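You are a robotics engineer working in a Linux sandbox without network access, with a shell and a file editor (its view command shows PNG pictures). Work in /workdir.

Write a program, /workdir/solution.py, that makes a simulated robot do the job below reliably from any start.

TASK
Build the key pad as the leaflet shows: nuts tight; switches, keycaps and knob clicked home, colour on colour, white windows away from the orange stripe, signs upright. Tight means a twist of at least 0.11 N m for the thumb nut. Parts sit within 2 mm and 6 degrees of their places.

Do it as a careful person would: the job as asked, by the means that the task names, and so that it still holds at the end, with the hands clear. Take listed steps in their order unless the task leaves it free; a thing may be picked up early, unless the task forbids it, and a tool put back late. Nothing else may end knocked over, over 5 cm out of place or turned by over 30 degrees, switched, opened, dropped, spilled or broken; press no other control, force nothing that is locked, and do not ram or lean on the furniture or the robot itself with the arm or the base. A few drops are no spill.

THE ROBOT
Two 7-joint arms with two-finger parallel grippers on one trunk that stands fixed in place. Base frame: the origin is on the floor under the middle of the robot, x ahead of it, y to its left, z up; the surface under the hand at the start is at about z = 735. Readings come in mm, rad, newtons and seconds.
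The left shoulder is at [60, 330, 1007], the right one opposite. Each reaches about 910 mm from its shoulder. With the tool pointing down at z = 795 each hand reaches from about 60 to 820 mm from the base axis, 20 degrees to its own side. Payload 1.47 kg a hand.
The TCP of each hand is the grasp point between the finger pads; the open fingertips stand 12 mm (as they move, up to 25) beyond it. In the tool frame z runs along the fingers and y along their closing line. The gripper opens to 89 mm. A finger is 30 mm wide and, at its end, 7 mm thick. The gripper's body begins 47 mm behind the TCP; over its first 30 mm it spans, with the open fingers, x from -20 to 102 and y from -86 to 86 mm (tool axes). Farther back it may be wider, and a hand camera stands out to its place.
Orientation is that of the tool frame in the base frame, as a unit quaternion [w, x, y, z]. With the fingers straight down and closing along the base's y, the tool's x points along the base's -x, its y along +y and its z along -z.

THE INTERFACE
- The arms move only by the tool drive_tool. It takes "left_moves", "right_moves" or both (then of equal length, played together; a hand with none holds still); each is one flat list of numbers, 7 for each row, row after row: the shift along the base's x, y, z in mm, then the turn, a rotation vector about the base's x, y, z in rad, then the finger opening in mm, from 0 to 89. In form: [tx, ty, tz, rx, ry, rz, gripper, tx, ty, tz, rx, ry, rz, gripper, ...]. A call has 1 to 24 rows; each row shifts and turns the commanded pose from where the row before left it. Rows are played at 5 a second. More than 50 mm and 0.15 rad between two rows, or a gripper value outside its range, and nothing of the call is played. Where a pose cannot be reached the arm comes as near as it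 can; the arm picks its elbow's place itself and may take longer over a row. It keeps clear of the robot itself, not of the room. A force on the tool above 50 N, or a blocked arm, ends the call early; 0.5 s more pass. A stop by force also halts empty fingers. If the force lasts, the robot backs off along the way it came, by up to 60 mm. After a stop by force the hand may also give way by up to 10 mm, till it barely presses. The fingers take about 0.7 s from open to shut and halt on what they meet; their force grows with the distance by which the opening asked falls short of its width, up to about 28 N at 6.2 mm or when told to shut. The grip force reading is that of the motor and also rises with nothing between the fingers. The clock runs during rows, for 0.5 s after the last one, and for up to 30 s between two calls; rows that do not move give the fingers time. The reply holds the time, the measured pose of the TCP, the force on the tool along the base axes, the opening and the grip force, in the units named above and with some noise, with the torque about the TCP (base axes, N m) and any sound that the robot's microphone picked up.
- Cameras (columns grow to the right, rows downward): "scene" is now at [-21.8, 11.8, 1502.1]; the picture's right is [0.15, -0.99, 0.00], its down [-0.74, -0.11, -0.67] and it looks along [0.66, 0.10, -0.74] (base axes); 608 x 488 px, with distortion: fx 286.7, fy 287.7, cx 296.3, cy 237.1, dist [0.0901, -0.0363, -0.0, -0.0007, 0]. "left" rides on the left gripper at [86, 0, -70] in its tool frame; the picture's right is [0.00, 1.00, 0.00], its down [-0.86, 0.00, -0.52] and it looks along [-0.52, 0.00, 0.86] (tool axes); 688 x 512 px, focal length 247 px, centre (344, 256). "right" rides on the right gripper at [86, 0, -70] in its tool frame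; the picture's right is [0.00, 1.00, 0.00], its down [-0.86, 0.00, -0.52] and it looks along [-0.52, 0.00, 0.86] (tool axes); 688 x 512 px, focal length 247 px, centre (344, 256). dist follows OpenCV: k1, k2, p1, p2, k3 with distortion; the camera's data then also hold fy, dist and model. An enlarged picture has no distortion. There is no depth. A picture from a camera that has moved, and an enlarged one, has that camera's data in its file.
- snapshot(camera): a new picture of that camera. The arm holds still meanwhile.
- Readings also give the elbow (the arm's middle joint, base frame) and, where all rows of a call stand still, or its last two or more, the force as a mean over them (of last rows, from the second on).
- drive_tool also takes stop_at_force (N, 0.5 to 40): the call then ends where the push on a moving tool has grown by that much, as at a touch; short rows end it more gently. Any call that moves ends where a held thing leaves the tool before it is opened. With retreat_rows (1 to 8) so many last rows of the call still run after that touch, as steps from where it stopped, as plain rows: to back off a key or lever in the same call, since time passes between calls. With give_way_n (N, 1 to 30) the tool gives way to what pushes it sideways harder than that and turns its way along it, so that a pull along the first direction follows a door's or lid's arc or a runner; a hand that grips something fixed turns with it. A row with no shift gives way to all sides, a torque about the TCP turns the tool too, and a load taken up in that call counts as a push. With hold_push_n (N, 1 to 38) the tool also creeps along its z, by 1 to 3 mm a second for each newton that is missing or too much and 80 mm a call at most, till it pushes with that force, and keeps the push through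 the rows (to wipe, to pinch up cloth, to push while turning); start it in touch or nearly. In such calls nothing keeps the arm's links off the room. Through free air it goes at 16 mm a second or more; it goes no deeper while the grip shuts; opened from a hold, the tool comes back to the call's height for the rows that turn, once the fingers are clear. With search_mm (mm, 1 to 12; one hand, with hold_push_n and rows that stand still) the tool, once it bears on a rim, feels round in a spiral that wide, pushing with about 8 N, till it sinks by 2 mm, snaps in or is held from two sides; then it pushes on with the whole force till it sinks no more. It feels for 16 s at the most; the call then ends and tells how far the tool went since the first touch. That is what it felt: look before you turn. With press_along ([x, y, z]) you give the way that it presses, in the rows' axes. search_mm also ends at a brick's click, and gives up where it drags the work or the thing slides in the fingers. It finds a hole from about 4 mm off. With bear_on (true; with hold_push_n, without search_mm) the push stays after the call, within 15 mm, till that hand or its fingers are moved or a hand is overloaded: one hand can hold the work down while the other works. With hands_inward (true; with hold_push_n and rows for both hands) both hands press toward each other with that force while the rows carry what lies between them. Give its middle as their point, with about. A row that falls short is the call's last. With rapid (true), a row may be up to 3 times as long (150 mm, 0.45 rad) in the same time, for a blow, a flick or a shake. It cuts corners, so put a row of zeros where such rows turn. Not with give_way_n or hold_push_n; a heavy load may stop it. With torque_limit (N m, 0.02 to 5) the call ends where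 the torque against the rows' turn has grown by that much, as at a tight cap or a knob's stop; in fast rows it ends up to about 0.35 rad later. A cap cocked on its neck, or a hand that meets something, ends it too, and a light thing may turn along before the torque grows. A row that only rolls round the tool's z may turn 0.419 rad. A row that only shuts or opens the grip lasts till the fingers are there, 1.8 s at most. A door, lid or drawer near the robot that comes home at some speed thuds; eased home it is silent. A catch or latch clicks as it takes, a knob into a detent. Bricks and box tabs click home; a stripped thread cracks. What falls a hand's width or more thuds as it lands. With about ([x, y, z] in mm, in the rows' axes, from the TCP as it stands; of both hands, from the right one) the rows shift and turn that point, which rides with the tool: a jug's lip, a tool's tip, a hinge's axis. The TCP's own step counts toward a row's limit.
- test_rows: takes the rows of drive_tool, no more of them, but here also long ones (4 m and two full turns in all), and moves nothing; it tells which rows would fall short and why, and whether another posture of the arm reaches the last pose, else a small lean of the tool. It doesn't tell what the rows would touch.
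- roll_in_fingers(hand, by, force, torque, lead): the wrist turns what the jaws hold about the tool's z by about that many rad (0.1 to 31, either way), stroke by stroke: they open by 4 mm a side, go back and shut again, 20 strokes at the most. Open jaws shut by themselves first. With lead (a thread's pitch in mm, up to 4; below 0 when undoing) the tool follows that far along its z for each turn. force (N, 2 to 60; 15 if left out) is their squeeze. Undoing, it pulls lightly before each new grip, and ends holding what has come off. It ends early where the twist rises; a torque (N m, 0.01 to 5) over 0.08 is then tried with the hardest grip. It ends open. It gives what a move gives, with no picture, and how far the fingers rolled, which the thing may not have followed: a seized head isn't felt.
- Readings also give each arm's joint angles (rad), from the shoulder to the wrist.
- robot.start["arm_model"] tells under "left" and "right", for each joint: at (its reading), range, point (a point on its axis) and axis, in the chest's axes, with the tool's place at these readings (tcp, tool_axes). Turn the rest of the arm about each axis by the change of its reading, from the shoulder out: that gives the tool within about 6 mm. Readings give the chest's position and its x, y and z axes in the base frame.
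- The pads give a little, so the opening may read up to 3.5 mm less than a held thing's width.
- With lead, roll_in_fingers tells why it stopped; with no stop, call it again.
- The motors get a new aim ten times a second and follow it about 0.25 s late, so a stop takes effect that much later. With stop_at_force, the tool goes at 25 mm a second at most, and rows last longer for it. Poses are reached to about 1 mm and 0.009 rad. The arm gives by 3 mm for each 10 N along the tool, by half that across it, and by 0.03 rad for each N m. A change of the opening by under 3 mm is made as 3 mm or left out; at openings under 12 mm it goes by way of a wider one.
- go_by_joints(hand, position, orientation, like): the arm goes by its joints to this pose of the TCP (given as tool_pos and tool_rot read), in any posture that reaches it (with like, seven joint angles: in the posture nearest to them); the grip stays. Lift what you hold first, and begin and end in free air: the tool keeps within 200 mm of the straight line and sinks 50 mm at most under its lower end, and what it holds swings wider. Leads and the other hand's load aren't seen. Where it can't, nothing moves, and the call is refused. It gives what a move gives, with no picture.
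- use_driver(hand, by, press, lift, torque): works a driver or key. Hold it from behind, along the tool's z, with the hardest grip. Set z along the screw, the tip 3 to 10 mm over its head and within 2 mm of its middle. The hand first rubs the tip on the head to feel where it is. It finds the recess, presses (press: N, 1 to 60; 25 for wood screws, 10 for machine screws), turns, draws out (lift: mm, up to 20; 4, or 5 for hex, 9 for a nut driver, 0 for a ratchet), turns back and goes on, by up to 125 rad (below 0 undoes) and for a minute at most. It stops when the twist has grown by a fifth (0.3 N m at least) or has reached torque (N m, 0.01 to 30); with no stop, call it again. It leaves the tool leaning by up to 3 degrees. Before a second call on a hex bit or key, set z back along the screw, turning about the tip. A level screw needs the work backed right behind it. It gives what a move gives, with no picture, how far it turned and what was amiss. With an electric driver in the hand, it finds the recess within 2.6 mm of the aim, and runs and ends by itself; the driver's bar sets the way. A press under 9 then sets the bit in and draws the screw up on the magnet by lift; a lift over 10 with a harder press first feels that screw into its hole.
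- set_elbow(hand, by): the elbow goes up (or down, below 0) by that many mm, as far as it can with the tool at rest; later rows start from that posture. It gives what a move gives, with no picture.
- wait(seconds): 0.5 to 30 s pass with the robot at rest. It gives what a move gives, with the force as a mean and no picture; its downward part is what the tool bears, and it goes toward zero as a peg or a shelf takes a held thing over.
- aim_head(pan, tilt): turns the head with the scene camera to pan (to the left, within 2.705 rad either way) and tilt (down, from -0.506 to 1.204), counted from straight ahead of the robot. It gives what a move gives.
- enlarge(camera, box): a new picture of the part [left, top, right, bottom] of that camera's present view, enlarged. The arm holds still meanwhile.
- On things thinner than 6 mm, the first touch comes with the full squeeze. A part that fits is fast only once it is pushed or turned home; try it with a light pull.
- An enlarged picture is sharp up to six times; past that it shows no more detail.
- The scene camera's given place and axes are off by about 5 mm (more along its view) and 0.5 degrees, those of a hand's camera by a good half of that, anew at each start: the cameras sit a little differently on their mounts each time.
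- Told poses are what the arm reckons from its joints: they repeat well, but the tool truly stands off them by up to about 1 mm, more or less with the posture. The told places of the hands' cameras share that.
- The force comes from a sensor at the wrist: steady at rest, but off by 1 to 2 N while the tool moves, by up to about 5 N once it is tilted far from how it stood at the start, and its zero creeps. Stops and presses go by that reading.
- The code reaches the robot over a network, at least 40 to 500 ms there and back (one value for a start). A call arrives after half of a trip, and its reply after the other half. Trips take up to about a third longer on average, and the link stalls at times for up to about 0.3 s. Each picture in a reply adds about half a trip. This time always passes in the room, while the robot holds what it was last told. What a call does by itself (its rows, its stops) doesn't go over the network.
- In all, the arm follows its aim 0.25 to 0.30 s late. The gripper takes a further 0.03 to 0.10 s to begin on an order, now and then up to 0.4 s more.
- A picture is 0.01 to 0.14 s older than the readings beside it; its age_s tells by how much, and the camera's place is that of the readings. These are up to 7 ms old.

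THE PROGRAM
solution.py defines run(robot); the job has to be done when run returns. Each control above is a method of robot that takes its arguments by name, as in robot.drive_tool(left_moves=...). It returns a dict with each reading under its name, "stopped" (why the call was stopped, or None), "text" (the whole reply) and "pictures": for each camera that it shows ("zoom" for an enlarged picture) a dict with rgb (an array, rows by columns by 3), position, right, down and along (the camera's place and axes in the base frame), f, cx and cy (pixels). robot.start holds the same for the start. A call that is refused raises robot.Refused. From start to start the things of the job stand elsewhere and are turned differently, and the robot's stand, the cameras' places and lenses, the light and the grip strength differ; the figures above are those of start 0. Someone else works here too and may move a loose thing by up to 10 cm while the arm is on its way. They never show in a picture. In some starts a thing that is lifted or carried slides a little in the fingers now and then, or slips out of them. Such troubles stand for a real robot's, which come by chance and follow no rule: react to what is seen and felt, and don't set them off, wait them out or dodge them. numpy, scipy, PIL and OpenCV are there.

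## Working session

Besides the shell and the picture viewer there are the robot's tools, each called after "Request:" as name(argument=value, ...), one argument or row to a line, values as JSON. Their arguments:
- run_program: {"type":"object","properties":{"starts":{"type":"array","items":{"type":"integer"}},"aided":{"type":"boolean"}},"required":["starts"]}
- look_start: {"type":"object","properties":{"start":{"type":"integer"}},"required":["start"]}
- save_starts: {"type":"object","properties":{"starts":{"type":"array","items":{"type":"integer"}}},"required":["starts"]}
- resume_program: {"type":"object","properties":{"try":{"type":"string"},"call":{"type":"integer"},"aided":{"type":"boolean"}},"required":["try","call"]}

Start 0 reads:
time_s: 0.0
left_tool_pos: [365.5, 140.4, 1100.2]
left_tool_rot: [0.0, 0.0, 1.0, 0.0]
left_wrist_force: [0.0, 0.0, 0.0]
left_ft_torque: [0.0, 0.0, 0.0]
left_gripper_width: 88.7
left_grasp_force: 0.0
left_joint angles: [0.836, -0.405, -0.216, 2.044, -0.086, 1.494, -2.499]
left_elbow: [23.0, 388.0, 1297.1]
right_tool_pos: [365.1, -143.0, 1080.2]
right_tool_rot: [0.0, -0.001, 1.0, 0.0]
right_wrist_force: [0.0, 0.0, 0.0]
right_ft_torque: [0.0, 0.0, 0.0]
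right_gripper_width: 88.7
right_grasp_force: 0.1
right_joint angles: [0.997, -0.442, -0.349, 2.114, -0.148, 1.447, -2.445]
right_elbow: [32.0, -407.1, 1293.0]
chest position: [-0.1, -0.1, 1007.1]
chest axes: [[1.0, 0.0005, 0.0], [-0.0005, 1.0, 0.0], [0.0, 0.0, 1.0]]
head pan, tilt: [0.147, 0.84]
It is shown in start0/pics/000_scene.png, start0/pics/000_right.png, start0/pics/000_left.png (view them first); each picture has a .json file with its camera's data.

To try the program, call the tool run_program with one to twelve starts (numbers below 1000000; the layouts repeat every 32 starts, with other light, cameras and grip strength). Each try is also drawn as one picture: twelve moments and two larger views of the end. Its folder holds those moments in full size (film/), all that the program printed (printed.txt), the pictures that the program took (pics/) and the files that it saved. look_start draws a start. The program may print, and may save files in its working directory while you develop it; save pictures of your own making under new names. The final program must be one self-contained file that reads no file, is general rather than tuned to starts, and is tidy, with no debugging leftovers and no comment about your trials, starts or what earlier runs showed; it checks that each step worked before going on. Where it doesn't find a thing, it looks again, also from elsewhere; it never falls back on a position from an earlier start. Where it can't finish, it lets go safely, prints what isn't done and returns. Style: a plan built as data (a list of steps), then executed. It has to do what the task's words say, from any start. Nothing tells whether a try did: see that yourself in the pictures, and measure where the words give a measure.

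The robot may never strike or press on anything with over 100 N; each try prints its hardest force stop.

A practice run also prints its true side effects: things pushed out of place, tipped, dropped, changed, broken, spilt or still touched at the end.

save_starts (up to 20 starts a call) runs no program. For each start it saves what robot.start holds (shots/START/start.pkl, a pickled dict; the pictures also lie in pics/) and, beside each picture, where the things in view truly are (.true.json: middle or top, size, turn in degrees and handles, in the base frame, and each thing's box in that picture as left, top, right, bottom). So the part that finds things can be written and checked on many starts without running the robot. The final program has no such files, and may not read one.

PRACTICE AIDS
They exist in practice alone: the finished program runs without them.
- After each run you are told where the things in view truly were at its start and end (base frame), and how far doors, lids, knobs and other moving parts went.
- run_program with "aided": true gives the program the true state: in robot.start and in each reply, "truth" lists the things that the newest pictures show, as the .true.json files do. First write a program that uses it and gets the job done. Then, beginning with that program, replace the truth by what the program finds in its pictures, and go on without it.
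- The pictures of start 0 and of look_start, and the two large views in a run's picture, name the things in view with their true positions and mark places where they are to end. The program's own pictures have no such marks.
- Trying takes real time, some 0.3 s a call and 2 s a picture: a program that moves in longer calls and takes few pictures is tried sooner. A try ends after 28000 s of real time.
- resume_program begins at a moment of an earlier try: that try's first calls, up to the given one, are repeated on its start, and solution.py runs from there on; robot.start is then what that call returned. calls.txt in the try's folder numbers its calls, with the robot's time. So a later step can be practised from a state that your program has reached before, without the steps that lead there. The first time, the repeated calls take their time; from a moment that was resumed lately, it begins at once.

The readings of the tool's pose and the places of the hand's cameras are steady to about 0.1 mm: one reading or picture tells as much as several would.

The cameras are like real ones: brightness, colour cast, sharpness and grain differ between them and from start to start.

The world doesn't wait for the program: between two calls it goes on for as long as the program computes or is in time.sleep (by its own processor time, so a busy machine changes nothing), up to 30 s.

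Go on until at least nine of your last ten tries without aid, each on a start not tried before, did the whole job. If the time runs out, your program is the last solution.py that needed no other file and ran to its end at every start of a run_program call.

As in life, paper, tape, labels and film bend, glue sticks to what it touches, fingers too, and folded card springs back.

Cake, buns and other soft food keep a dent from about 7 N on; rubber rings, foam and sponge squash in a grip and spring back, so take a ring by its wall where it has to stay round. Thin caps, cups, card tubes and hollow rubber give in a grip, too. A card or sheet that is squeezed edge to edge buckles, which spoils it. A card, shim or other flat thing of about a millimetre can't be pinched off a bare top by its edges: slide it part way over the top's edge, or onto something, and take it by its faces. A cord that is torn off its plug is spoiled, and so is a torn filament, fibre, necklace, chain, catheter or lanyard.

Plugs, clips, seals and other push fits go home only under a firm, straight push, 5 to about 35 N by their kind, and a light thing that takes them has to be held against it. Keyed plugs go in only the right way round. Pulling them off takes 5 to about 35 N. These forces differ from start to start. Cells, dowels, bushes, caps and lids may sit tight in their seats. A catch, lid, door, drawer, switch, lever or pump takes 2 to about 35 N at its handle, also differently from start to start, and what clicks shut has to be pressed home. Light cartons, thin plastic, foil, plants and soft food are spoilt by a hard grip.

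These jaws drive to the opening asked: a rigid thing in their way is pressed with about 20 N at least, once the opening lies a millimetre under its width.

```bash
cd /workdir; ls -laR . | head -50; cat start0/pics/*.json; nproc; free -g; python3 -V
```

```text
.:
total 16
drwxr-xr-x  4 agent agent 4096 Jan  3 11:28 .
drwxr-xr-x 22 root  root  4096 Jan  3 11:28 ..
drwxr-xr-x  2 agent agent 4096 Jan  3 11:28 pics
drwxr-xr-x  3 agent agent 4096 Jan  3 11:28 start0

./pics:
total 8
drwxr-xr-x 2 agent agent 4096 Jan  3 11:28 .
drwxr-xr-x 4 agent agent 4096 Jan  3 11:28 ..

./start0:
total 12
drwxr-xr-x 3 agent agent 4096 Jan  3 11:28 .
drwxr-xr-x 4 agent agent 4096 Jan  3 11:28 ..
drwxr-xr-x 2 agent agent 4096 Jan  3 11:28 pics

./start0/pics:
total 1456
drwxr-xr-x 2 agent agent   4096 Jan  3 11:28 .
drwxr-xr-x 3 agent agent   4096 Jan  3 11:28 ..
-rw-r--r-- 1 agent agent    194 Jan  1  1970 000_left.json
-rw-r--r-- 1 agent agent 452966 Jan  1  1970 000_left.png
-rw-r--r-- 1 agent agent    194 Jan  1  1970 000_right.json
-rw-r--r-- 1 agent agent 566840 Jan  1  1970 000_right.png
-rw-r--r-- 1 agent agent    272 Jan  1  1970 000_scene.json
-rw-r--r-- 1 agent agent 445385 Jan  1  1970 000_scene.png
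{"position": [279.8, 140.2, 1170.4], "right": [-0.0005, 1.0, 0.0024], "down": [0.8567, -0.0007, 0.5158], "along": [0.5158, 0.0023, -0.8567], "f": 247.4, "cx": 344.0, "cy": 256.0, "age_s": 0.031}{"position": [279.2, -143.0, 1150.6], "right": [-0.0008, 1.0, 0.0015], "down": [0.856, -0.0002, 0.5171], "along": [0.5171, 0.0018, -0.8559], "f": 247.4, "cx": 344.0, "cy": 256.0, "age_s": 0.056}{"position": [-21.8, 11.8, 1502.1], "right": [0.1459, -0.9893, 0.0], "down": [-0.7367, -0.1087, -0.6675], "along": [0.6603, 0.0974, -0.7447], "f": 286.7, "cx": 296.3, "cy": 237.1, "fy": 287.7, "dist": [0.0901, -0.0363, -0.0, -0.0007, 0], "model": "radial", "age_s": 0.043}2
               total        used        free      shared  buff/cache   available
Mem:               3           0           3           0           0           3
Swap:              0           0           0
Python 3.13.15
```

View /workdir/start0/pics/000_scene.png

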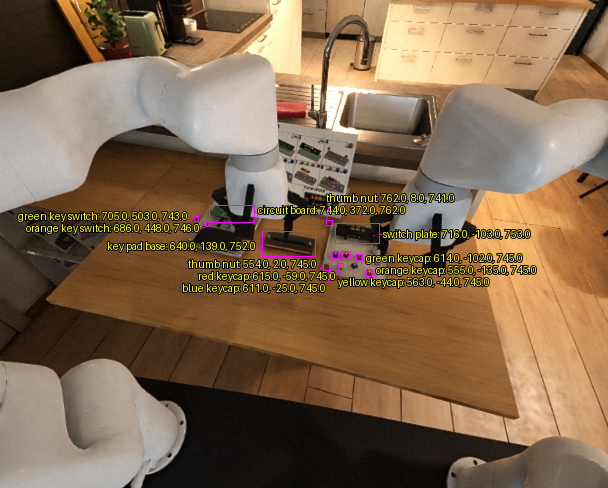

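View /workdir/start0/pics/000_right.png

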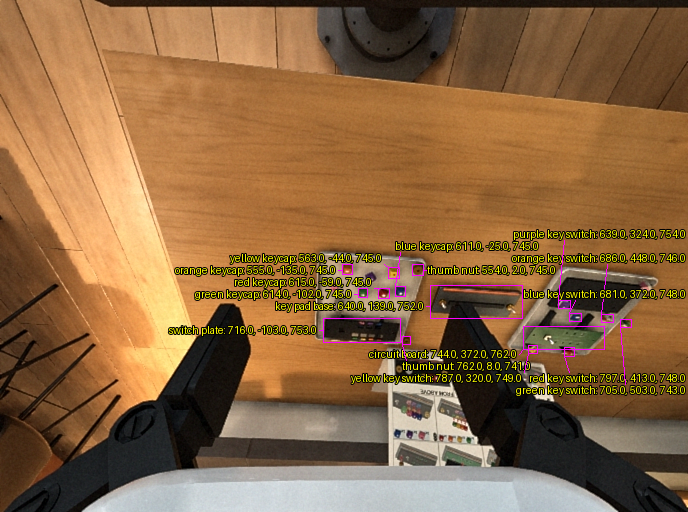

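View /workdir/start0/pics/000_left.png

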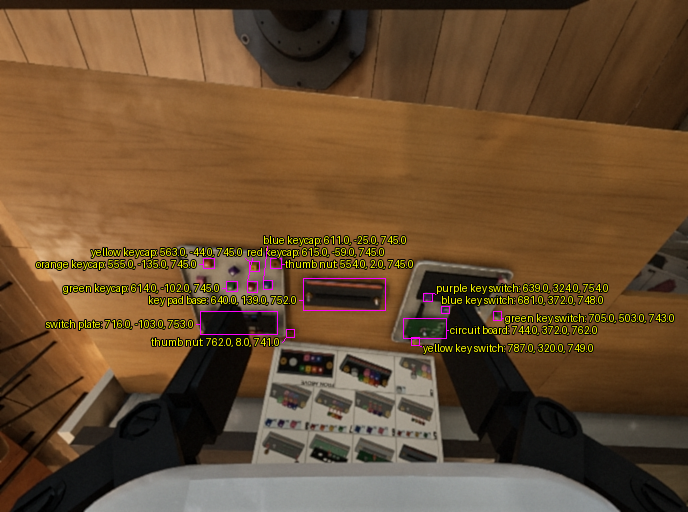

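Request:
save_starts(
  starts=[0,1,2,3,4,5,6,7,8,9,10,11,12,13,14,15],
)

```text
shots/0: start.pkl, pics/000_scene.true.json, pics/000_right.true.json, pics/000_left.true.json
shots/1: start.pkl, pics/000_scene.true.json, pics/000_right.true.json, pics/000_left.true.json
shots/2: start.pkl, pics/000_scene.true.json, pics/000_right.true.json, pics/000_left.true.json
shots/3: start.pkl, pics/000_scene.true.json, pics/000_right.true.json, pics/000_left.true.json
shots/4: start.pkl, pics/000_scene.true.json, pics/000_right.true.json, pics/000_left.true.json
shots/5: start.pkl, pics/000_scene.true.json, pics/000_right.true.json, pics/000_left.true.json
shots/6: start.pkl, pics/000_scene.true.json, pics/000_right.true.json, pics/000_left.true.json
shots/7: start.pkl, pics/000_scene.true.json, pics/000_right.true.json, pics/000_left.true.json
shots/8: start.pkl, pics/000_scene.true.json, pics/000_right.true.json, pics/000_left.true.json
shots/9: start.pkl, pics/000_scene.true.json, pics/000_right.true.json, pics/000_left.true.json
shots/10: start.pkl, pics/000_scene.true.json, pics/000_right.true.json, pics/000_left.true.json
shots/11: start.pkl, pics/000_scene.true.json, pics/000_right.true.json, pics/000_left.true.json
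shots/12: start.pkl, pics/000_scene.true.json, pics/000_right.true.json, pics/000_left.true.json
shots/13: start.pkl, pics/000_scene.true.json, pics/000_right.true.json, pics/000_left.true.json
shots/14: start.pkl, pics/000_scene.true.json, pics/000_right.true.json, pics/000_left.true.json
shots/15: start.pkl, pics/000_scene.true.json, pics/000_right.true.json, pics/000_left.true.json
```

Request:
look_start(
  start=1,
)

```text
time_s: 0.0
left_tool_pos: [424.3, 184.5, 1030.8]
left_tool_rot: [0.0, 0.0, 1.0, 0.0]
left_wrist_force: [0.0, 0.0, 0.0]
left_ft_torque: [0.0, 0.0, 0.0]
left_gripper_width: 88.9
left_grasp_force: 0.0
left_joint angles: [1.267, -0.421, -0.747, 2.149, -0.29, 1.321, -2.503]
left_elbow: [68.8, 421.1, 1290.0]
right_tool_pos: [430.2, -169.6, 1034.5]
right_tool_rot: [-0.001, 0.0, 1.0, -0.001]
right_wrist_force: [0.0, 0.0, 0.0]
right_ft_torque: [0.0, 0.0, 0.0]
right_gripper_width: 88.9
right_grasp_force: 0.1
right_joint angles: [1.154, -0.328, -0.646, 2.105, -0.202, 1.307, -2.555]
right_elbow: [67.1, -393.0, 1298.2]
chest position: [-0.1, 0.2, 1006.9]
chest axes: [[1.0, 0.0, 0.0], [0.0, 1.0, 0.0], [0.0, 0.0, 1.0]]
head pan, tilt: [0.342, 0.887]
pictures: runs/002_start1/pics/000_scene.png, runs/002_start1/pics/000_right.png, runs/002_start1/pics/000_left.png
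```

```bash
cd /workdir; cat shots/0/pics/000_right.true.json; echo; python3 -c "
import pickle
s=pickle.load(open('shots/0/start.pkl','rb'))
for k,v in s.items():
    if k=='pictures':
        for c,p in v.items(): print(c,{a:(b.shape if a=='rgb' else b) for a,b in p.items()})
    else: print(k,repr(v))
"; ls shots/0/pics; pip list 2>/dev/null
```

```text
{"time_s": 0.0, "things": [{"name": "key pad base", "centre": [640.0, 139.0, 752.0], "size": [176.0, 72.0, 34.0], "yaw": -95.0, "tilt": 0, "foot_top_z": [735.0, 769.0], "box": [430, 285, 522, 318]}, {"name": "circuit board", "centre": [744.0, 372.0, 762.0], "size": [168.0, 56.0, 22.0], "yaw": -97.0, "tilt": 0, "foot_top_z": [751.0, 772.0], "box": [523, 326, 604, 349]}, {"name": "switch plate", "centre": [716.0, -103.0, 753.0], "size": [168.0, 56.0, 5.0], "yaw": -95.0, "tilt": 0, "foot_top_z": [751.0, 756.0], "box": [323, 318, 400, 342]}, {"name": "thumb nut", "centre": [762.0, 8.0, 741.0], "size": [19.0, 19.0, 12.0], "yaw": -156.0, "tilt": 0, "foot_top_z": [735.0, 747.0], "box": [402, 336, 410, 344]}, {"name": "thumb nut", "centre": [554.0, 2.0, 745.0], "size": [19.0, 19.0, 12.0], "yaw": 5.0, "tilt": 0, "foot_top_z": [739.0, 751.0], "box": [412, 264, 423, 275]}, {"name": "red key switch", "centre": [797.0, 413.0, 748.0], "size": [16.0, 16.0, 18.0], "yaw": -55.0, "tilt": 32, "foot_top_z": [735.0, 762.0], "box": [564, 347, 574, 356]}, {"name": "red keycap", "centre": [615.0, -59.0, 745.0], "size": [18.0, 18.0, 12.0], "yaw": -22.0, "tilt": 0, "foot_top_z": [739.0, 751.0], "box": [378, 288, 389, 298]}, {"name": "orange key switch", "centre": [686.0, 448.0, 746.0], "size": [16.0, 16.0, 18.0], "yaw": 70.0, "tilt": 110, "foot_top_z": [736.0, 757.0], "box": [601, 314, 613, 322]}, {"name": "orange keycap", "centre": [555.0, -135.0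, 745.0], "size": [18.0, 18.0, 12.0], "yaw": -95.0, "tilt": 0, "foot_top_z": [739.0, 751.0], "box": [342, 264, 352, 274]}, {"name": "yellow key switch", "centre": [787.0, 320.0, 749.0], "size": [16.0, 16.0, 18.0], "yaw": 115.0, "tilt": 41, "foot_top_z": [735.0, 762.0], "box": [528, 345, 537, 353]}, {"name": "yellow keycap", "centre": [563.0, -44.0, 745.0], "size": [18.0, 18.0, 12.0], "yaw": -95.0, "tilt": 0, "foot_top_z": [739.0, 751.0], "box": [388, 267, 399, 278]}, {"name": "green key switch", "centre": [705.0, 503.0, 743.0], "size": [16.0, 16.0, 18.0], "yaw": 145.0, "tilt": 73, "foot_top_z": [733.0, 753.0], "box": [620, 319, 631, 327]}, {"name": "green keycap", "centre": [614.0, -102.0, 745.0], "size": [18.0, 18.0, 12.0], "yaw": 87.0, "tilt": 0, "foot_top_z": [739.0, 751.0], "box": [358, 288, 367, 297]}, {"name": "blue key switch", "centre": [681.0, 372.0, 748.0], "size": [16.0, 16.0, 18.0], "yaw": 89.0, "tilt": 0, "foot_top_z": [739.0, 757.0], "box": [569, 313, 581, 321]}, {"name": "blue keycap", "centre": [611.0, -25.0, 745.0], "size": [18.0, 18.0, 12.0], "yaw": -95.0, "tilt": 0, "foot_top_z": [739.0, 751.0], "box": [395, 286, 405, 296]}, {"name": "purple key switch", "centre": [639.0, 324.0, 754.0], "size": [16.0, 16.0, 18.0], "yaw": -97.0, "tilt": 0, "foot_top_z": [745.0, 763.0], "box": [558, 300, 570, 308]}]}
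stopped None
text 'time_s: 0.0\nleft_tool_pos: [365.5, 140.4, 1100.2]\nleft_tool_rot: [0.0, 0.0, 1.0, 0.0]\nleft_wrist_force: [0.0, 0.0, 0.0]\nleft_ft_torque: [0.0, 0.0, 0.0]\nleft_gripper_width: 88.7\nleft_grasp_force: 0.0\nleft_joint angles: [0.836, -0.405, -0.216, 2.044, -0.086, 1.494, -2.499]\nleft_elbow: [23.0, 388.0, 1297.1]\nright_tool_pos: [365.1, -143.0, 1080.2]\nright_tool_rot: [0.0, -0.001, 1.0, 0.0]\nright_wrist_force: [0.0, 0.0, 0.0]\nright_ft_torque: [0.0, 0.0, 0.0]\nright_gripper_width: 88.7\nright_grasp_force: 0.1\nright_joint angles: [0.997, -0.442, -0.349, 2.114, -0.148, 1.447, -2.445]\nright_elbow: [32.0, -407.1, 1293.0]\nchest position: [-0.1, -0.1, 1007.1]\nchest axes: [[1.0, 0.0005, 0.0], [-0.0005, 1.0, 0.0], [0.0, 0.0, 1.0]]\nhead pan, tilt: [0.147, 0.84]'
time_s 0.0
left_tool_pos [365.5, 140.4, 1100.2]
left_tool_rot [0.0, 0.0, 1.0, 0.0]
left_wrist_force [0.0, 0.0, 0.0]
left_ft_torque [0.0, 0.0, 0.0]
left_gripper_width 88.7
left_grasp_force 0.0
left_joint angles [0.836, -0.405, -0.216, 2.044, -0.086, 1.494, -2.499]
left_elbow [23.0, 388.0, 1297.1]
right_tool_pos [365.1, -143.0, 1080.2]
right_tool_rot [0.0, -0.001, 1.0, 0.0]
right_wrist_force [0.0, 0.0, 0.0]
right_ft_torque [0.0, 0.0, 0.0]
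right_gripper_width 88.7
right_grasp_force 0.1
right_joint angles [0.997, -0.442, -0.349, 2.114, -0.148, 1.447, -2.445]
right_elbow [32.0, -407.1, 1293.0]
chest position [-0.1, -0.1, 1007.1]
chest axes [[1.0, 0.0005, 0.0], [-0.0005, 1.0, 0.0], [0.0, 0.0, 1.0]]
head pan, tilt [0.147, 0.84]
scene {'position': array([ -21.8,   11.8, 1502.1]), 'right': array([ 0.1459, -0.9893,  0.    ]), 'down': array([-0.7367, -0.1087, -0.6675]), 'along': array([ 0.6603,  0.0974, -0.7447]), 'f': 286.7, 'cx': 296.3, 'cy': 237.1, 'fy': 287.7, 'dist': array([ 0.0901, -0.0363, -0.    , -0.0007,  0.    ]), 'model': 'radial', 'age_s': 0.043, 'rgb': (488, 608, 3)}
right {'position': array([ 279.2, -143. , 1150.6]), 'right': array([-8.0e-04,  1.0e+00,  1.5e-03]), 'down': array([ 8.560e-01, -2.000e-04,  5.171e-01]), 'along': array([ 0.5171,  0.0018, -0.8559]), 'f': 247.4, 'cx': 344.0, 'cy': 256.0, 'age_s': 0.056, 'rgb': (512, 688, 3)}
left {'position': array([ 279.8,  140.2, 1170.4]), 'right': array([-5.0e-04,  1.0e+00,  2.4e-03]), 'down': array([ 8.567e-01, -7.000e-04,  5.158e-01]), 'along': array([ 0.5158,  0.0023, -0.8567]), 'f': 247.4, 'cx': 344.0, 'cy': 256.0, 'age_s': 0.031, 'rgb': (512, 688, 3)}
arm_model {'left': {'at': [0.83566, -0.40439, -0.21729, 2.04448, -0.08552, 1.494, -2.49914], 'range': [[-3.05433, 3.05433], [-2.02458, 2.05949], [-3.05433, 3.05433], [-0.05236, 3.15905], [-3.05433, 3.05433], [-1.65806, 3.10669], [-3.05433, 3.05433]], 'point': [[60.0, 330.0, 0.0], [60.0, 330.0, 0.0], [-17.3, 415.5, 269.4], [22.7, 388.1, 289.5], [304.9, 185.3, 340.0], [304.9, 185.3, 340.0], [365.7, 139.9, 242.9]], 'axis': [[0.0, 0.0, -1.0], [0.7418, 0.6706, 0.0], [0.2638, -0.2918, -0.9194], [0.5914, 0.8019, -0.0848], [-0.7984, 0.5971, 0.0776], [0.5989, 0.8008, 0.0004], [0.0004, -0.0008, 1.0]], 'slides':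 [False, False, False, False, False, False, False], 'tcp': [365.7, 140.0, 93.1], 'tool_axes': [[-1.0, -0.0003, 0.0004], [-0.0003, 1.0, 0.0008], [-0.0004, 0.0008, -1.0]]}, 'right': {'at': [0.99693, -0.44122, -0.34907, 2.11272, -0.148, 1.44705, -2.44486], 'range': [[-3.05433, 3.05433], [-2.02458, 2.05949], [-3.05433, 3.05433], [-0.05236, 3.15905], [-3.05433, 3.05433], [-1.65806, 3.10669], [-3.05433, 3.05433]], 'point': [[60.0, -330.0, 0.0], [60.0, -330.0, 0.0], [-7.9, -435.1, 264.9], [31.4, -407.4, 286.0], [306.5, -191.8, 320.1], [306.5, -191.8, 320.1], [364.8, -143.0, 223.2]], 'axis': [[0.0, 0.0, 1.0], [-0.8398, 0.5429, 0.0], [-0.2318, -0.3586, 0.9042], [-0.6212, 0.7699, 0.1461], [0.7609, 0.6372, -0.1226], [-0.6421, 0.7666, -0.0002], [0.0008, 0.0003, -1.0]], 'slides': [False, False, False, False, False, False, False], 'tcp': [364.9, -142.9, 73.4], 'tool_axes': [[-1.0, -0.0004, -0.0008], [-0.0004, 1.0, 0.0003], [0.0008, 0.0003, -1.0]]}}
000_left.json
000_left.png
000_left.true.json
000_right.json
000_right.png
000_right.true.json
000_scene.json
000_scene.png
000_scene.true.json
```

View /workdir/runs/002_start1/pics/000_scene.png

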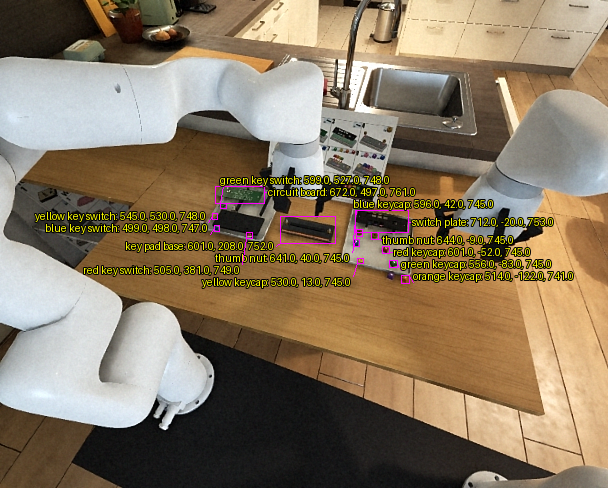

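View /workdir/runs/002_start1/pics/000_left.png

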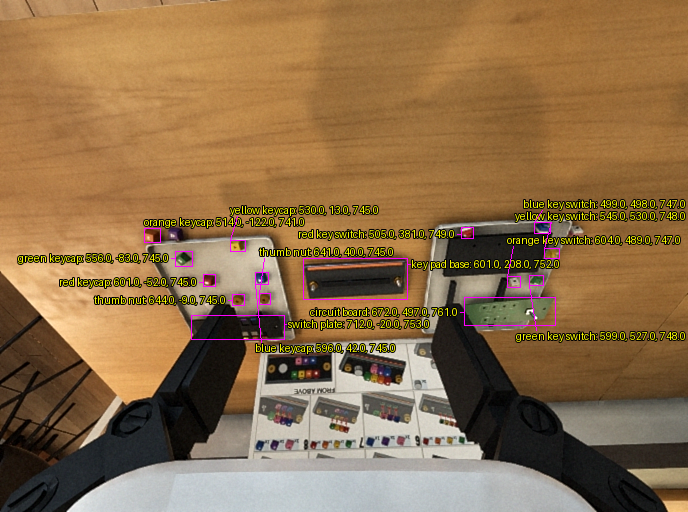

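```bash
cd /workdir; cat > tl.py <<'E'
import json,sys,glob
for s in sys.argv[1:]:
    d={}
    for c in ('scene','left','right'):
        for t in json.load(open(f'shots/{s}/pics/000_{c}.true.json'))['things']:
            d[(t['name'],tuple(t['centre']))]=t
    print('--- start',s)
    for k in sorted(d, key=lambda k:(k[0].split()[-1],k[0])):
        t=d[k]
        print(f"{t['name']:20s}",t['centre'],t['size'],'yaw',t['yaw'],'tilt',t['tilt'],t['foot_top_z'],{a:b for a,b in t.items() if a not in('name','centre','size','yaw','tilt','foot_top_z','box')} or '')
E
python3 tl.py 0 1 2 3 4 5 6 7; python3 -c "import cv2,scipy,numpy,PIL;print(cv2.__version__,scipy.__version__,numpy.__version__,PIL.__version__)"; python3 -c "import matplotlib"; python3 -c "import torch"; python3 -c "import sklearn"; which gcc g++ cc
```

```text
--- start 0
key pad base         [640.0, 139.0, 752.0] [176.0, 72.0, 34.0] yaw -95.0 tilt 0 [735.0, 769.0] 
circuit board        [744.0, 372.0, 762.0] [168.0, 56.0, 22.0] yaw -97.0 tilt 0 [751.0, 772.0] 
blue keycap          [611.0, -25.0, 745.0] [18.0, 18.0, 12.0] yaw -95.0 tilt 0 [739.0, 751.0] 
green keycap         [614.0, -102.0, 745.0] [18.0, 18.0, 12.0] yaw 87.0 tilt 0 [739.0, 751.0] 
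orange keycap        [555.0, -135.0, 745.0] [18.0, 18.0, 12.0] yaw -95.0 tilt 0 [739.0, 751.0] 
red keycap           [615.0, -59.0, 745.0] [18.0, 18.0, 12.0] yaw -22.0 tilt 0 [739.0, 751.0] 
yellow keycap        [563.0, -44.0, 745.0] [18.0, 18.0, 12.0] yaw -95.0 tilt 0 [739.0, 751.0] 
thumb nut            [762.0, 8.0, 741.0] [19.0, 19.0, 12.0] yaw -156.0 tilt 0 [735.0, 747.0] 
thumb nut            [554.0, 2.0, 745.0] [19.0, 19.0, 12.0] yaw 5.0 tilt 0 [739.0, 751.0] 
switch plate         [716.0, -103.0, 753.0] [168.0, 56.0, 5.0] yaw -95.0 tilt 0 [751.0, 756.0] 
blue key switch      [681.0, 372.0, 748.0] [16.0, 16.0, 18.0] yaw 89.0 tilt 0 [739.0, 757.0] 
green key switch     [705.0, 503.0, 743.0] [16.0, 16.0, 18.0] yaw 145.0 tilt 73 [733.0, 753.0] 
orange key switch    [686.0, 448.0, 746.0] [16.0, 16.0, 18.0] yaw 70.0 tilt 110 [736.0, 757.0] 
purple key switch    [639.0, 324.0, 754.0] [16.0, 16.0, 18.0] yaw -97.0 tilt 0 [745.0, 763.0] 
red key switch       [797.0, 413.0, 748.0] [16.0, 16.0, 18.0] yaw -55.0 tilt 32 [735.0, 762.0] 
yellow key switch    [787.0, 320.0, 749.0] [16.0, 16.0, 18.0] yaw 115.0 tilt 41 [735.0, 762.0] 
--- start 1
key pad base         [601.0, 208.0, 752.0] [176.0, 72.0, 34.0] yaw -86.0 tilt 0 [735.0, 769.0] 
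circuit board        [672.0, 497.0, 761.0] [168.0, 56.0, 22.0] yaw 94.0 tilt 3 [745.0, 776.0] 
blue keycap          [596.0, 42.0, 745.0] [18.0, 18.0, 12.0] yaw -86.0 tilt 0 [739.0, 751.0] 
green keycap         [556.0, -83.0, 745.0] [18.0, 18.0, 12.0] yaw 32.0 tilt 0 [739.0, 751.0] 
orange keycap        [514.0, -122.0, 741.0] [18.0, 18.0, 12.0] yaw -19.0 tilt 0 [735.0, 747.0] 
red keycap           [601.0, -52.0, 745.0] [18.0, 18.0, 12.0] yaw -14.0 tilt 0 [739.0, 751.0] 
yellow keycap        [530.0, 13.0, 745.0] [18.0, 18.0, 12.0] yaw 93.0 tilt 0 [739.0, 751.0] 
thumb nut            [641.0, 40.0, 745.0] [19.0, 19.0, 12.0] yaw -86.0 tilt 0 [739.0, 751.0] 
thumb nut            [644.0, -9.0, 745.0] [19.0, 19.0, 12.0] yaw -86.0 tilt 0 [739.0, 751.0] 
switch plate         [712.0, -20.0, 753.0] [168.0, 56.0, 5.0] yaw -86.0 tilt 0 [751.0, 756.0] 
blue key switch      [499.0, 498.0, 747.0] [16.0, 16.0, 18.0] yaw -3.0 tilt 73 [737.0, 757.0] 
green key switch     [599.0, 527.0, 748.0] [16.0, 16.0, 18.0] yaw -101.0 tilt 0 [739.0, 757.0] 
orange key switch    [604.0, 489.0, 747.0] [16.0, 16.0, 18.0] yaw 18.0 tilt 135 [735.0, 759.0] 
purple key switch    [743.0, 440.0, 742.0] [16.0, 16.0, 18.0] yaw 143.0 tilt 110 [732.0, 753.0] 
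red key switch       [505.0, 381.0, 749.0] [16.0, 16.0, 18.0] yaw -128.0 tilt 45 [735.0, 763.0] 
yellow key switch    [545.0, 530.0, 748.0] [16.0, 16.0, 18.0] yaw -7.0 tilt 0 [739.0, 757.0] 
--- start 2
key pad base         [723.0, 153.0, 752.0] [176.0, 72.0, 34.0] yaw -94.0 tilt 0 [735.0, 769.0] 
circuit board        [824.0, 382.0, 762.0] [168.0, 56.0, 22.0] yaw -94.0 tilt 0 [751.0, 772.0] 
blue keycap          [648.0, 7.0, 745.0] [18.0, 18.0, 12.0] yaw 37.0 tilt 0 [739.0, 751.0] 
green keycap         [690.0, -104.0, 745.0] [18.0, 18.0, 12.0] yaw -94.0 tilt 0 [739.0, 751.0] 
orange keycap        [642.0, -123.0, 745.0] [18.0, 18.0, 12.0] yaw -94.0 tilt 0 [739.0, 751.0] 
red keycap           [601.0, -85.0, 741.0] [18.0, 18.0, 12.0] yaw -88.0 tilt 0 [735.0, 747.0] 
yellow keycap        [648.0, -32.0, 745.0] [18.0, 18.0, 12.0] yaw -94.0 tilt 0 [739.0, 751.0] 
thumb nut            [740.0, -2.0, 745.0] [19.0, 19.0, 12.0] yaw -177.0 tilt 0 [739.0, 751.0] 
thumb nut            [686.0, -34.0, 745.0] [19.0, 19.0, 12.0] yaw 150.0 tilt 0 [739.0, 751.0] 
switch plate         [803.0, -89.0, 753.0] [168.0, 56.0, 5.0] yaw -94.0 tilt 0 [751.0, 756.0] 
blue key switch      [654.0, 360.0, 747.0] [16.0, 16.0, 18.0] yaw -115.0 tilt 73 [737.0, 757.0] 
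green key switch     [681.0, 484.0, 748.0] [16.0, 16.0, 18.0] yaw -171.0 tilt 1 [739.0, 757.0] 
orange key switch    [575.0, 410.0, 743.0] [16.0, 16.0, 18.0] yaw 176.0 tilt 135 [731.0, 755.0] 
purple key switch    [904.0, 408.0, 743.0] [16.0, 16.0, 18.0] yaw 124.0 tilt 73 [733.0, 753.0] 
red key switch       [762.0, 446.0, 746.0] [16.0, 16.0, 18.0] yaw -85.0 tilt 110 [736.0, 757.0] 
yellow key switch    [582.0, 498.0, 742.0] [16.0, 16.0, 18.0] yaw -11.0 tilt 110 [732.0, 753.0] 
--- start 3
key pad base         [615.0, 252.0, 752.0] [176.0, 72.0, 34.0] yaw -88.0 tilt 0 [735.0, 769.0] 
circuit board        [693.0, 490.0, 762.0] [168.0, 56.0, 22.0] yaw -88.0 tilt 0 [751.0, 772.0] 
blue keycap          [600.0, 98.0, 745.0] [18.0, 18.0, 12.0] yaw -57.0 tilt 0 [739.0, 751.0] 
green keycap         [545.0, -25.0, 745.0] [18.0, 18.0, 12.0] yaw 94.0 tilt 0 [739.0, 751.0] 
orange keycap        [508.0, 14.0, 741.0] [18.0, 18.0, 12.0] yaw 17.0 tilt 0 [735.0, 747.0] 
red keycap           [606.0, 39.0, 745.0] [18.0, 18.0, 12.0] yaw -88.0 tilt 0 [739.0, 751.0] 
yellow keycap        [559.0, 61.0, 745.0] [18.0, 18.0, 12.0] yaw -88.0 tilt 0 [739.0, 751.0] 
thumb nut            [649.0, 83.0, 745.0] [19.0, 19.0, 12.0] yaw -88.0 tilt 0 [739.0, 751.0] 
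thumb nut            [563.0, 93.0, 745.0] [19.0, 19.0, 12.0] yaw -8.0 tilt 0 [739.0, 751.0] 
switch plate         [718.0, 19.0, 753.0] [168.0, 56.0, 5.0] yaw -88.0 tilt 0 [751.0, 756.0] 
blue key switch      [491.0, 569.0, 742.0] [16.0, 16.0, 18.0] yaw 12.0 tilt 110 [732.0, 753.0] 
green key switch     [739.0, 543.0, 746.0] [16.0, 16.0, 18.0] yaw -127.0 tilt 110 [736.0, 757.0] 
orange key switch    [582.0, 575.0, 747.0] [16.0, 16.0, 18.0] yaw 28.0 tilt 97 [738.0, 756.0] 
purple key switch    [597.0, 426.0, 754.0] [16.0, 16.0, 18.0] yaw -88.0 tilt 0 [745.0, 763.0] 
red key switch       [527.0, 463.0, 747.0] [16.0, 16.0, 18.0] yaw -170.0 tilt 53 [735.0, 759.0] 
yellow key switch    [528.0, 401.0, 747.0] [16.0, 16.0, 18.0] yaw 16.0 tilt 40 [735.0, 759.0] 
--- start 4
key pad base         [609.0, 253.0, 752.0] [176.0, 72.0, 34.0] yaw -78.0 tilt 0 [735.0, 769.0] 
circuit board        [643.0, 502.0, 762.0] [168.0, 56.0, 22.0] yaw -78.0 tilt 0 [751.0, 772.0] 
blue keycap          [691.0, 13.0, 745.0] [18.0, 18.0, 12.0] yaw 112.0 tilt 0 [739.0, 751.0] 
green keycap         [575.0, -134.0, 741.0] [18.0, 18.0, 12.0] yaw 87.0 tilt 0 [735.0, 747.0] 
orange keycap        [609.0, -34.0, 745.0] [18.0, 18.0, 12.0] yaw -78.0 tilt 0 [739.0, 751.0] 
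red keycap           [551.0, 5.0, 741.0] [18.0, 18.0, 12.0] yaw 86.0 tilt 0 [735.0, 747.0] 
yellow keycap        [632.0, 75.0, 745.0] [18.0, 18.0, 12.0] yaw -134.0 tilt 0 [739.0, 751.0] 
thumb nut            [744.0, 159.0, 741.0] [19.0, 19.0, 12.0] yaw -99.0 tilt 0 [735.0, 747.0] 
thumb nut            [782.0, -68.0, 741.0] [19.0, 19.0, 12.0] yaw -58.0 tilt 0 [735.0, 747.0] 
switch plate         [754.0, 44.0, 753.0] [168.0, 56.0, 5.0] yaw -78.0 tilt 0 [751.0, 756.0] 
blue key switch      [476.0, 560.0, 747.0] [16.0, 16.0, 18.0] yaw 12.0 tilt 96 [738.0, 755.0] 
green key switch     [555.0, 599.0, 742.0] [16.0, 16.0, 18.0] yaw -135.0 tilt 110 [732.0, 753.0] 
orange key switch    [736.0, 539.0, 742.0] [16.0, 16.0, 18.0] yaw -166.0 tilt 110 [732.0, 753.0] 
purple key switch    [577.0, 502.0, 748.0] [16.0, 16.0, 18.0] yaw 20.0 tilt 0 [739.0, 757.0] 
red key switch       [568.0, 531.0, 748.0] [16.0, 16.0, 18.0] yaw -152.0 tilt 0 [739.0, 757.0] 
yellow key switch    [462.0, 402.0, 742.0] [16.0, 16.0, 18.0] yaw 29.0 tilt 110 [732.0, 753.0] 
--- start 5
key pad base         [690.0, 148.0, 752.0] [176.0, 72.0, 34.0] yaw -86.0 tilt 0 [735.0, 769.0] 
circuit board        [756.0, 390.0, 762.0] [168.0, 56.0, 22.0] yaw -88.0 tilt 0 [751.0, 772.0] 
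blue keycap          [626.0, -3.0, 745.0] [18.0, 18.0, 12.0] yaw -28.0 tilt 0 [739.0, 751.0] 
green keycap         [691.0, -110.0, 745.0] [18.0, 18.0, 12.0] yaw -86.0 tilt 0 [739.0, 751.0] 
orange keycap        [717.0, -176.0, 745.0] [18.0, 18.0, 12.0] yaw -161.0 tilt 0 [739.0, 751.0] 
red keycap           [688.0, -65.0, 745.0] [18.0, 18.0, 12.0] yaw -86.0 tilt 0 [739.0, 751.0] 
yellow keycap        [641.0, -44.0, 745.0] [18.0, 18.0, 12.0] yaw -86.0 tilt 0 [739.0, 751.0] 
thumb nut            [707.0, -18.0, 745.0] [19.0, 19.0, 12.0] yaw 66.0 tilt 0 [739.0, 751.0] 
thumb nut            [734.0, -70.0, 745.0] [19.0, 19.0, 12.0] yaw -86.0 tilt 0 [739.0, 751.0] 
switch plate         [801.0, -81.0, 753.0] [168.0, 56.0, 5.0] yaw -86.0 tilt 0 [751.0, 756.0] 
blue key switch      [691.0, 349.0, 746.0] [16.0, 16.0, 18.0] yaw -97.0 tilt 110 [736.0, 757.0] 
green key switch     [552.0, 308.0, 744.0] [16.0, 16.0, 18.0] yaw 95.0 tilt 180 [735.0, 753.0] 
orange key switch    [830.0, 444.0, 742.0] [16.0, 16.0, 18.0] yaw -97.0 tilt 110 [732.0, 753.0] 
purple key switch    [607.0, 476.0, 748.0] [16.0, 16.0, 18.0] yaw -125.0 tilt 1 [739.0, 757.0] 
red key switch       [541.0, 486.0, 742.0] [16.0, 16.0, 18.0] yaw -21.0 tilt 110 [732.0, 753.0] 
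yellow key switch    [797.0, 366.0, 746.0] [16.0, 16.0, 18.0] yaw 109.0 tilt 110 [736.0, 757.0] 
--- start 6
key pad base         [694.0, 148.0, 752.0] [176.0, 72.0, 34.0] yaw -96.0 tilt 0 [735.0, 769.0] 
circuit board        [653.0, 503.0, 755.0] [168.0, 56.0, 22.0] yaw -6.0 tilt 21 [735.0, 776.0] 
blue keycap          [653.0, -18.0, 745.0] [18.0, 18.0, 12.0] yaw -95.0 tilt 0 [739.0, 751.0] 
green keycap         [646.0, -110.0, 745.0] [18.0, 18.0, 12.0] yaw -95.0 tilt 0 [739.0, 751.0] 
orange keycap        [581.0, -166.0, 745.0] [18.0, 18.0, 12.0] yaw -7.0 tilt 0 [739.0, 751.0] 
red keycap           [649.0, -64.0, 745.0] [18.0, 18.0, 12.0] yaw -95.0 tilt 0 [739.0, 751.0] 
yellow keycap        [609.0, -2.0, 745.0] [18.0, 18.0, 12.0] yaw -134.0 tilt 0 [739.0, 751.0] 
thumb nut            [698.0, -25.0, 745.0] [19.0, 19.0, 12.0] yaw -95.0 tilt 0 [739.0, 751.0] 
thumb nut            [681.0, -114.0, 745.0] [19.0, 19.0, 12.0] yaw -64.0 tilt 0 [739.0, 751.0] 
switch plate         [759.0, -95.0, 753.0] [168.0, 56.0, 5.0] yaw -95.0 tilt 0 [751.0, 756.0] 
blue key switch      [636.0, 297.0, 747.0] [16.0, 16.0, 18.0] yaw -31.0 tilt 134 [735.0, 759.0] 
green key switch     [834.0, 447.0, 748.0] [16.0, 16.0, 18.0] yaw 109.0 tilt 0 [739.0, 757.0] 
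orange key switch    [748.0, 513.0, 742.0] [16.0, 16.0, 18.0] yaw 18.0 tilt 110 [732.0, 753.0] 
purple key switch    [780.0, 440.0, 748.0] [16.0, 16.0, 18.0] yaw 141.0 tilt 0 [739.0, 757.0] 
red key switch       [891.0, 384.0, 742.0] [16.0, 16.0, 18.0] yaw 142.0 tilt 110 [732.0, 753.0] 
yellow key switch    [629.0, 404.0, 756.0] [16.0, 16.0, 18.0] yaw -41.0 tilt 0 [747.0, 765.0] 
--- start 7
key pad base         [694.0, 143.0, 752.0] [176.0, 72.0, 34.0] yaw -99.0 tilt 0 [735.0, 769.0] 
circuit board        [815.0, 363.0, 762.0] [168.0, 56.0, 22.0] yaw -99.0 tilt 0 [751.0, 772.0] 
blue keycap          [638.0, -1.0, 745.0] [18.0, 18.0, 12.0] yaw 33.0 tilt 0 [739.0, 751.0] 
green keycap         [543.0, -113.0, 741.0] [18.0, 18.0, 12.0] yaw -89.0 tilt 0 [735.0, 747.0] 
orange keycap        [585.0, -142.0, 745.0] [18.0, 18.0, 12.0] yaw -132.0 tilt 0 [739.0, 751.0] 
red keycap           [639.0, -52.0, 745.0] [18.0, 18.0, 12.0] yaw -2.0 tilt 0 [739.0, 751.0] 
yellow keycap        [604.0, -34.0, 745.0] [18.0, 18.0, 12.0] yaw -99.0 tilt 0 [739.0, 751.0] 
thumb nut            [708.0, -15.0, 745.0] [19.0, 19.0, 12.0] yaw 178.0 tilt 0 [739.0, 751.0] 
thumb nut            [689.0, -79.0, 745.0] [19.0, 19.0, 12.0] yaw -99.0 tilt 0 [739.0, 751.0] 
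switch plate         [753.0, -104.0, 753.0] [168.0, 56.0, 5.0] yaw -99.0 tilt 0 [751.0, 756.0] 
blue key switch      [658.0, 537.0, 743.0] [16.0, 16.0, 18.0] yaw -68.0 tilt 73 [733.0, 753.0] 
green key switch     [762.0, 426.0, 748.0] [16.0, 16.0, 18.0] yaw -79.0 tilt 0 [739.0, 757.0] 
orange key switch    [757.0, 383.0, 748.0] [16.0, 16.0, 18.0] yaw -140.0 tilt 0 [739.0, 757.0] 
purple key switch    [727.0, 464.0, 749.0] [16.0, 16.0, 18.0] yaw -49.0 tilt 47 [735.0, 763.0] 
red key switch       [615.0, 339.0, 742.0] [16.0, 16.0, 18.0] yaw 61.0 tilt 110 [732.0, 753.0] 
yellow key switch    [640.0, 465.0, 742.0] [16.0, 16.0, 18.0] yaw -88.0 tilt 110 [732.0, 753.0] 
4.12.0 1.16.1 2.3.5 12.3.0Traceback (most recent call last):
  File "<string>", line 1, in <module>
    import matplotlib
ModuleNotFoundError: No module named 'matplotlib'
Traceback (most recent call last):
  File "<string>", line 1, in <module>
    import torch
ModuleNotFoundError: No module named 'torch'
Traceback (most recent call last):
  File "<string>", line 1, in <module>
    import sklearn
ModuleNotFoundError: No module named 'sklearn'
which: no gcc in (/usr/local/sbin:/usr/local/bin:/usr/sbin:/usr/bin:/sbin:/bin)
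which: no g++ in (/usr/local/sbin:/usr/local/bin:/usr/sbin:/usr/bin:/sbin:/bin)
which: no cc in (/usr/local/sbin:/usr/local/bin:/usr/sbin:/usr/bin:/sbin:/bin)
```

```bash
cd /workdir; mkdir -p dev; cat > dev/exlib.py <<'E'
import numpy as np, cv2, time, pickle
from scipy.spatial.transform import Rotation as Rot
def q2R(q): return Rot.from_quat([q[1],q[2],q[3],q[0]]).as_matrix()
def R2q(R):
    x,y,z,w=Rot.from_matrix(R).as_quat(); return [w,x,y,z]
DOWN=np.diag([-1.,1,-1])
def Rz(a): return Rot.from_rotvec([0,0,np.radians(a)]).as_matrix()
def Ry(a): return Rot.from_rotvec([0,np.radians(a),0]).as_matrix()
def Rx(a): return Rot.from_rotvec([np.radians(a),0,0]).as_matrix()
class B:
    def __init__(s,robot):
        s.r=robot; s.last=robot.start
        s.p={h:np.array(robot.start[h+'_tool_pos'],float) for h in('left','right')}
        s.R={h:q2R(robot.start[h+'_tool_rot']) for h in('left','right')}
        s.g={h:min(89,robot.start[h+'_gripper_width']) for h in('left','right')}
    def upd(s,o):
        s.last=o; return o
    def sync(s,h):
        s.p[h]=np.array(s.last[h+'_tool_pos'],float); s.R[h]=q2R(s.last[h+'_tool_rot'])
    def go(s,h,p=None,R=None,g=None,step=45,rs=0.14,hold=0,**kw):
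        p=s.p[h] if p is None else np.array(p,float); R=s.R[h] if R is None else R
        g=s.g[h] if g is None else g
        d=p-s.p[h]; rv=Rot.from_matrix(R@s.R[h].T).as_rotvec()
        n=int(max(1,np.ceil(np.linalg.norm(d)/step),np.ceil(np.linalg.norm(rv)/rs)))
        rows=[list(d/n)+list(rv/n)+[g]]*n+[[0]*6+[g]]*hold
        s.g[h]=g
        while rows:
            o=s.upd(s.r.drive_tool(**{h+'_moves':[float(x) for r in rows[:24] for x in r]},**kw)); rows=rows[24:]
            if o['stopped']:
                print('STOPPED',o['stopped']); s.sync(h); return o
        s.p[h]=p; s.R[h]=R
        return o
E
cat > dev/ex1.py <<'E'
def run(robot):
    b=B(robot)
    print([k for k in dir(robot) if not k.startswith('__')])
    o=b.go('left',[350,450,1050]); print(o['text'], o.keys(), o['pictures'].keys())
    b.go('right',[350,-300,1050])
    o=robot.aim_head(pan=0.17,tilt=0.66); print(o['text'], o['pictures'].keys())
    o=robot.snapshot(camera='scene')
    o=robot.enlarge(camera='scene',box=[240,170,360,290]); print(o['text'],{k:(v if k!='rgb' else v.shape) for k,v in o['pictures']['zoom'].items()})
    b.go('left',[600,139,950],DOWN@np.eye(3))
    o=robot.snapshot(camera='left')
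    b.go('left',[700,139,1000],Ry(-40)@DOWN)
    o=robot.snapshot(camera='left')
    b.go('left',[640,139,900],Ry(20)@DOWN)
    o=robot.snapshot(camera='left')
    b.go('left',[690,400,900],Ry(20)@DOWN)
    o=robot.snapshot(camera='left')
    b.go('right',[630,-70,900],Ry(20)@DOWN)
    o=robot.snapshot(camera='right')
E
cat dev/exlib.py dev/ex1.py > solution.py
```

```text
(no output)
```

Request:
run_program(
  starts=[0],
  aided=true,
)

```text
start 0: the program ran to its end; ended at 21 s after 15 calls; force stops 0; side effects: none; picture: runs/003_start0/film.png
truly, at the start (base frame, mm): key pad base middle [640.0, 139.0, 752.0], turned -95.0 degrees; circuit board middle [744.0, 372.0, 762.0], turned -97.0 degrees; switch plate middle [716.0, -103.0, 753.0], turned -95.0 degrees; thumb nut middle [762.0, 8.0, 741.0], turned -156.0 degrees; thumb nut middle [554.0, 2.0, 745.0], turned 5.0 degrees; red key switch middle [797.0, 413.0, 748.0], turned -55.0 degrees; red keycap middle [615.0, -59.0, 745.0], turned -22.0 degrees; orange key switch middle [686.0, 448.0, 746.0], turned 70.0 degrees; orange keycap middle [555.0, -135.0, 745.0], turned -95.0 degrees; yellow key switch middle [787.0, 320.0, 749.0], turned 115.0 degrees; yellow keycap middle [563.0, -44.0, 745.0], turned -95.0 degrees; green key switch middle [705.0, 503.0, 743.0], turned 145.0 degrees; green keycap middle [614.0, -102.0, 745.0], turned 87.0 degrees; blue key switch middle [681.0, 372.0, 748.0], turned 89.0 degrees; blue keycap middle [611.0, -25.0, 745.0], turned -95.0 degrees; purple key switch middle [639.0, 324.0, 754.0], turned -97.0 degrees
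truly, at the end (base frame, mm): key pad base middle [640.0, 139.0, 752.0], turned -95.0 degrees; circuit board middle [744.0, 372.0, 762.0], turned -97.0 degrees; switch plate middle [716.0, -103.0, 753.0], turned -95.0 degrees; thumb nut middle [762.0, 8.0, 741.0], turned -156.0 degrees; thumb nut middle [554.0, 2.0, 745.0], turned 5.0 degrees; red key switch middle [797.0, 413.0, 748.0], turned -55.0 degrees; red keycap middle [615.0, -59.0, 745.0], turned -22.0 degrees; orange key switch middle [686.0, 448.0, 746.0], turned 70.0 degrees; orange keycap middle [555.0, -135.0, 745.0], turned -95.0 degrees; yellow key switch middle [787.0, 320.0, 749.0], turned 115.0 degrees; yellow keycap middle [563.0, -44.0, 745.0], turned -95.0 degrees; green key switch middle [705.0, 503.0, 743.0], turned 145.0 degrees; green keycap middle [614.0, -102.0, 745.0], turned 87.0 degrees; blue key switch middle [681.0, 372.0, 748.0], turned 89.0 degrees; blue keycap middle [611.0, -25.0, 745.0], turned -95.0 degrees; purple key switch middle [639.0, 324.0, 754.0], turned -97.0 degrees
['Refused', '_answer', '_n', 'start']
time_s: 2.8
left_tool_pos: [350.2, 448.5, 1050.4]
left_tool_rot: [0.0, 0.0, 1.0, 0.0]
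left_wrist_force: [0.0, -0.1, 0.1]
left_ft_torque: [0.01, 0.0, 0.0]
left_gripper_width: 88.7
left_grasp_force: 0.1
left_joint angles: [0.801, -0.932, -0.759, 2.272, -0.586, 1.63, -2.896]
left_elbow: [-61.9, 508.2, 1211.9]
right_tool_pos: [365.1, -143.4, 1079.9]
right_tool_rot: [0.0, 0.0, 1.0, 0.0]
right_wrist_force: [0.2, -0.1, 0.1]
right_ft_torque: [0.04, 0.03, 0.0]
right_gripper_width: 88.7
right_grasp_force: 0.0
right_joint angles: [0.997, -0.442, -0.349, 2.114, -0.148, 1.447, -2.445]
right_elbow: [30.9, -406.8, 1293.0]
left joints allow a turn about the tool's z of: [1.047, -6.283]
chest position: [-0.1, -0.1, 1007.1]
chest axes: [[1.0, 0.0, 0.0], [0.0, 1.0, 0.0], [0.0, 0.0, 1.0]]
head pan, tilt: [0.147, 0.84] dict_keys(['stopped', 'text', 'time_s', 'left_tool_pos', 'left_tool_rot', 'left_wrist_force', 'left_ft_torque', 'left_gripper_width', 'left_grasp_force', 'left_joint angles', 'left_elbow', 'right_tool_pos', 'right_tool_rot', 'right_wrist_force', 'right_ft_torque', 'right_gripper_width', 'right_grasp_force', 'right_joint angles', 'right_elbow', "left joints allow a turn about the tool's z of", 'chest position', 'chest axes', 'head pan, tilt', 'truth', 'pictures']) dict_keys([])
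time_s: 5.6
left_tool_pos: [350.2, 448.5, 1050.3]
left_tool_rot: [0.0, 0.0, 1.0, 0.0]
left_wrist_force: [0.0, 0.1, 0.1]
left_ft_torque: [-0.02, 0.0, 0.0]
left_gripper_width: 88.7
left_grasp_force: 0.0
left_joint angles: [0.801, -0.93, -0.759, 2.272, -0.586, 1.63, -2.896]
left_elbow: [-61.9, 508.2, 1211.9]
right_tool_pos: [350.0, -299.5, 1050.5]
right_tool_rot: [0.0, -0.001, 1.0, 0.0]
right_wrist_force: [0.4, -0.1, 0.1]
right_ft_torque: [0.02, 0.06, 0.0]
right_gripper_width: 88.7
right_grasp_force: 0.1
right_joint angles: [0.824, -0.768, -0.496, 2.354, -0.337, 1.496, -2.663]
right_elbow: [-38.0, -472.0, 1249.8]
chest position: [-0.1, -0.1, 1007.1]
chest axes: [[1.0, 0.0, 0.0], [0.0, 1.0, 0.0], [0.0, 0.0, 1.0]]
head pan, tilt: [0.168, 0.661] dict_keys([])
4.08 times; it has an f, cx and cy of its own {'position': array([ -14.1,   14.9, 1517.3]), 'right': array([ 0.1675, -0.9859,  0.    ]), 'down': array([-0.6056, -0.1029, -0.7891]), 'along': array([ 0.7779,  0.1321, -0.6143]), 'f': 1170.2, 'cx': 288.9, 'cy': 271.6, 'age_s': 0.052, 'rgb': (486, 608, 3)}
```

```bash
cd /workdir; ls -R runs/003_start0; cat runs/003_start0/calls.txt | cut -c1-200
```

```text
runs/003_start0:
calls.txt
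film
film.png
pics
printed.txt
solution.py

runs/003_start0/film:
00_0s.png
01_0s.png
02_6s.png
03_6s.png
04_6s.png
05_6s.png
06_13s.png
07_13s.png
08_20s.png
09_20s.png
10_21s.png
11_21s.png

runs/003_start0/pics:
000_left.json
000_left.png
000_right.json
000_right.png
000_scene.json
000_scene.png
005_scene.json
005_scene.png
006_zoom.json
006_zoom.png
008_left.json
008_left.png
011_left.json
011_left.png
013_left.json
013_left.png
015_left.json
015_left.png
018_right.json
018_right.png
1 2.8 s drive_tool
2 4.3 s drive_tool
3 5.6 s aim_head
4 5.8 s snapshot
5 6.1 s enlarge
6 9.6 s drive_tool
7 9.8 s snapshot
8 12.5 s drive_tool
9 12.7 s snapshot
10 15.3 s drive_tool
11 15.4 s snapshot
12 17.2 s drive_tool
13 17.4 s snapshot
14 20.4 s drive_tool
15 20.6 s snapshot
```

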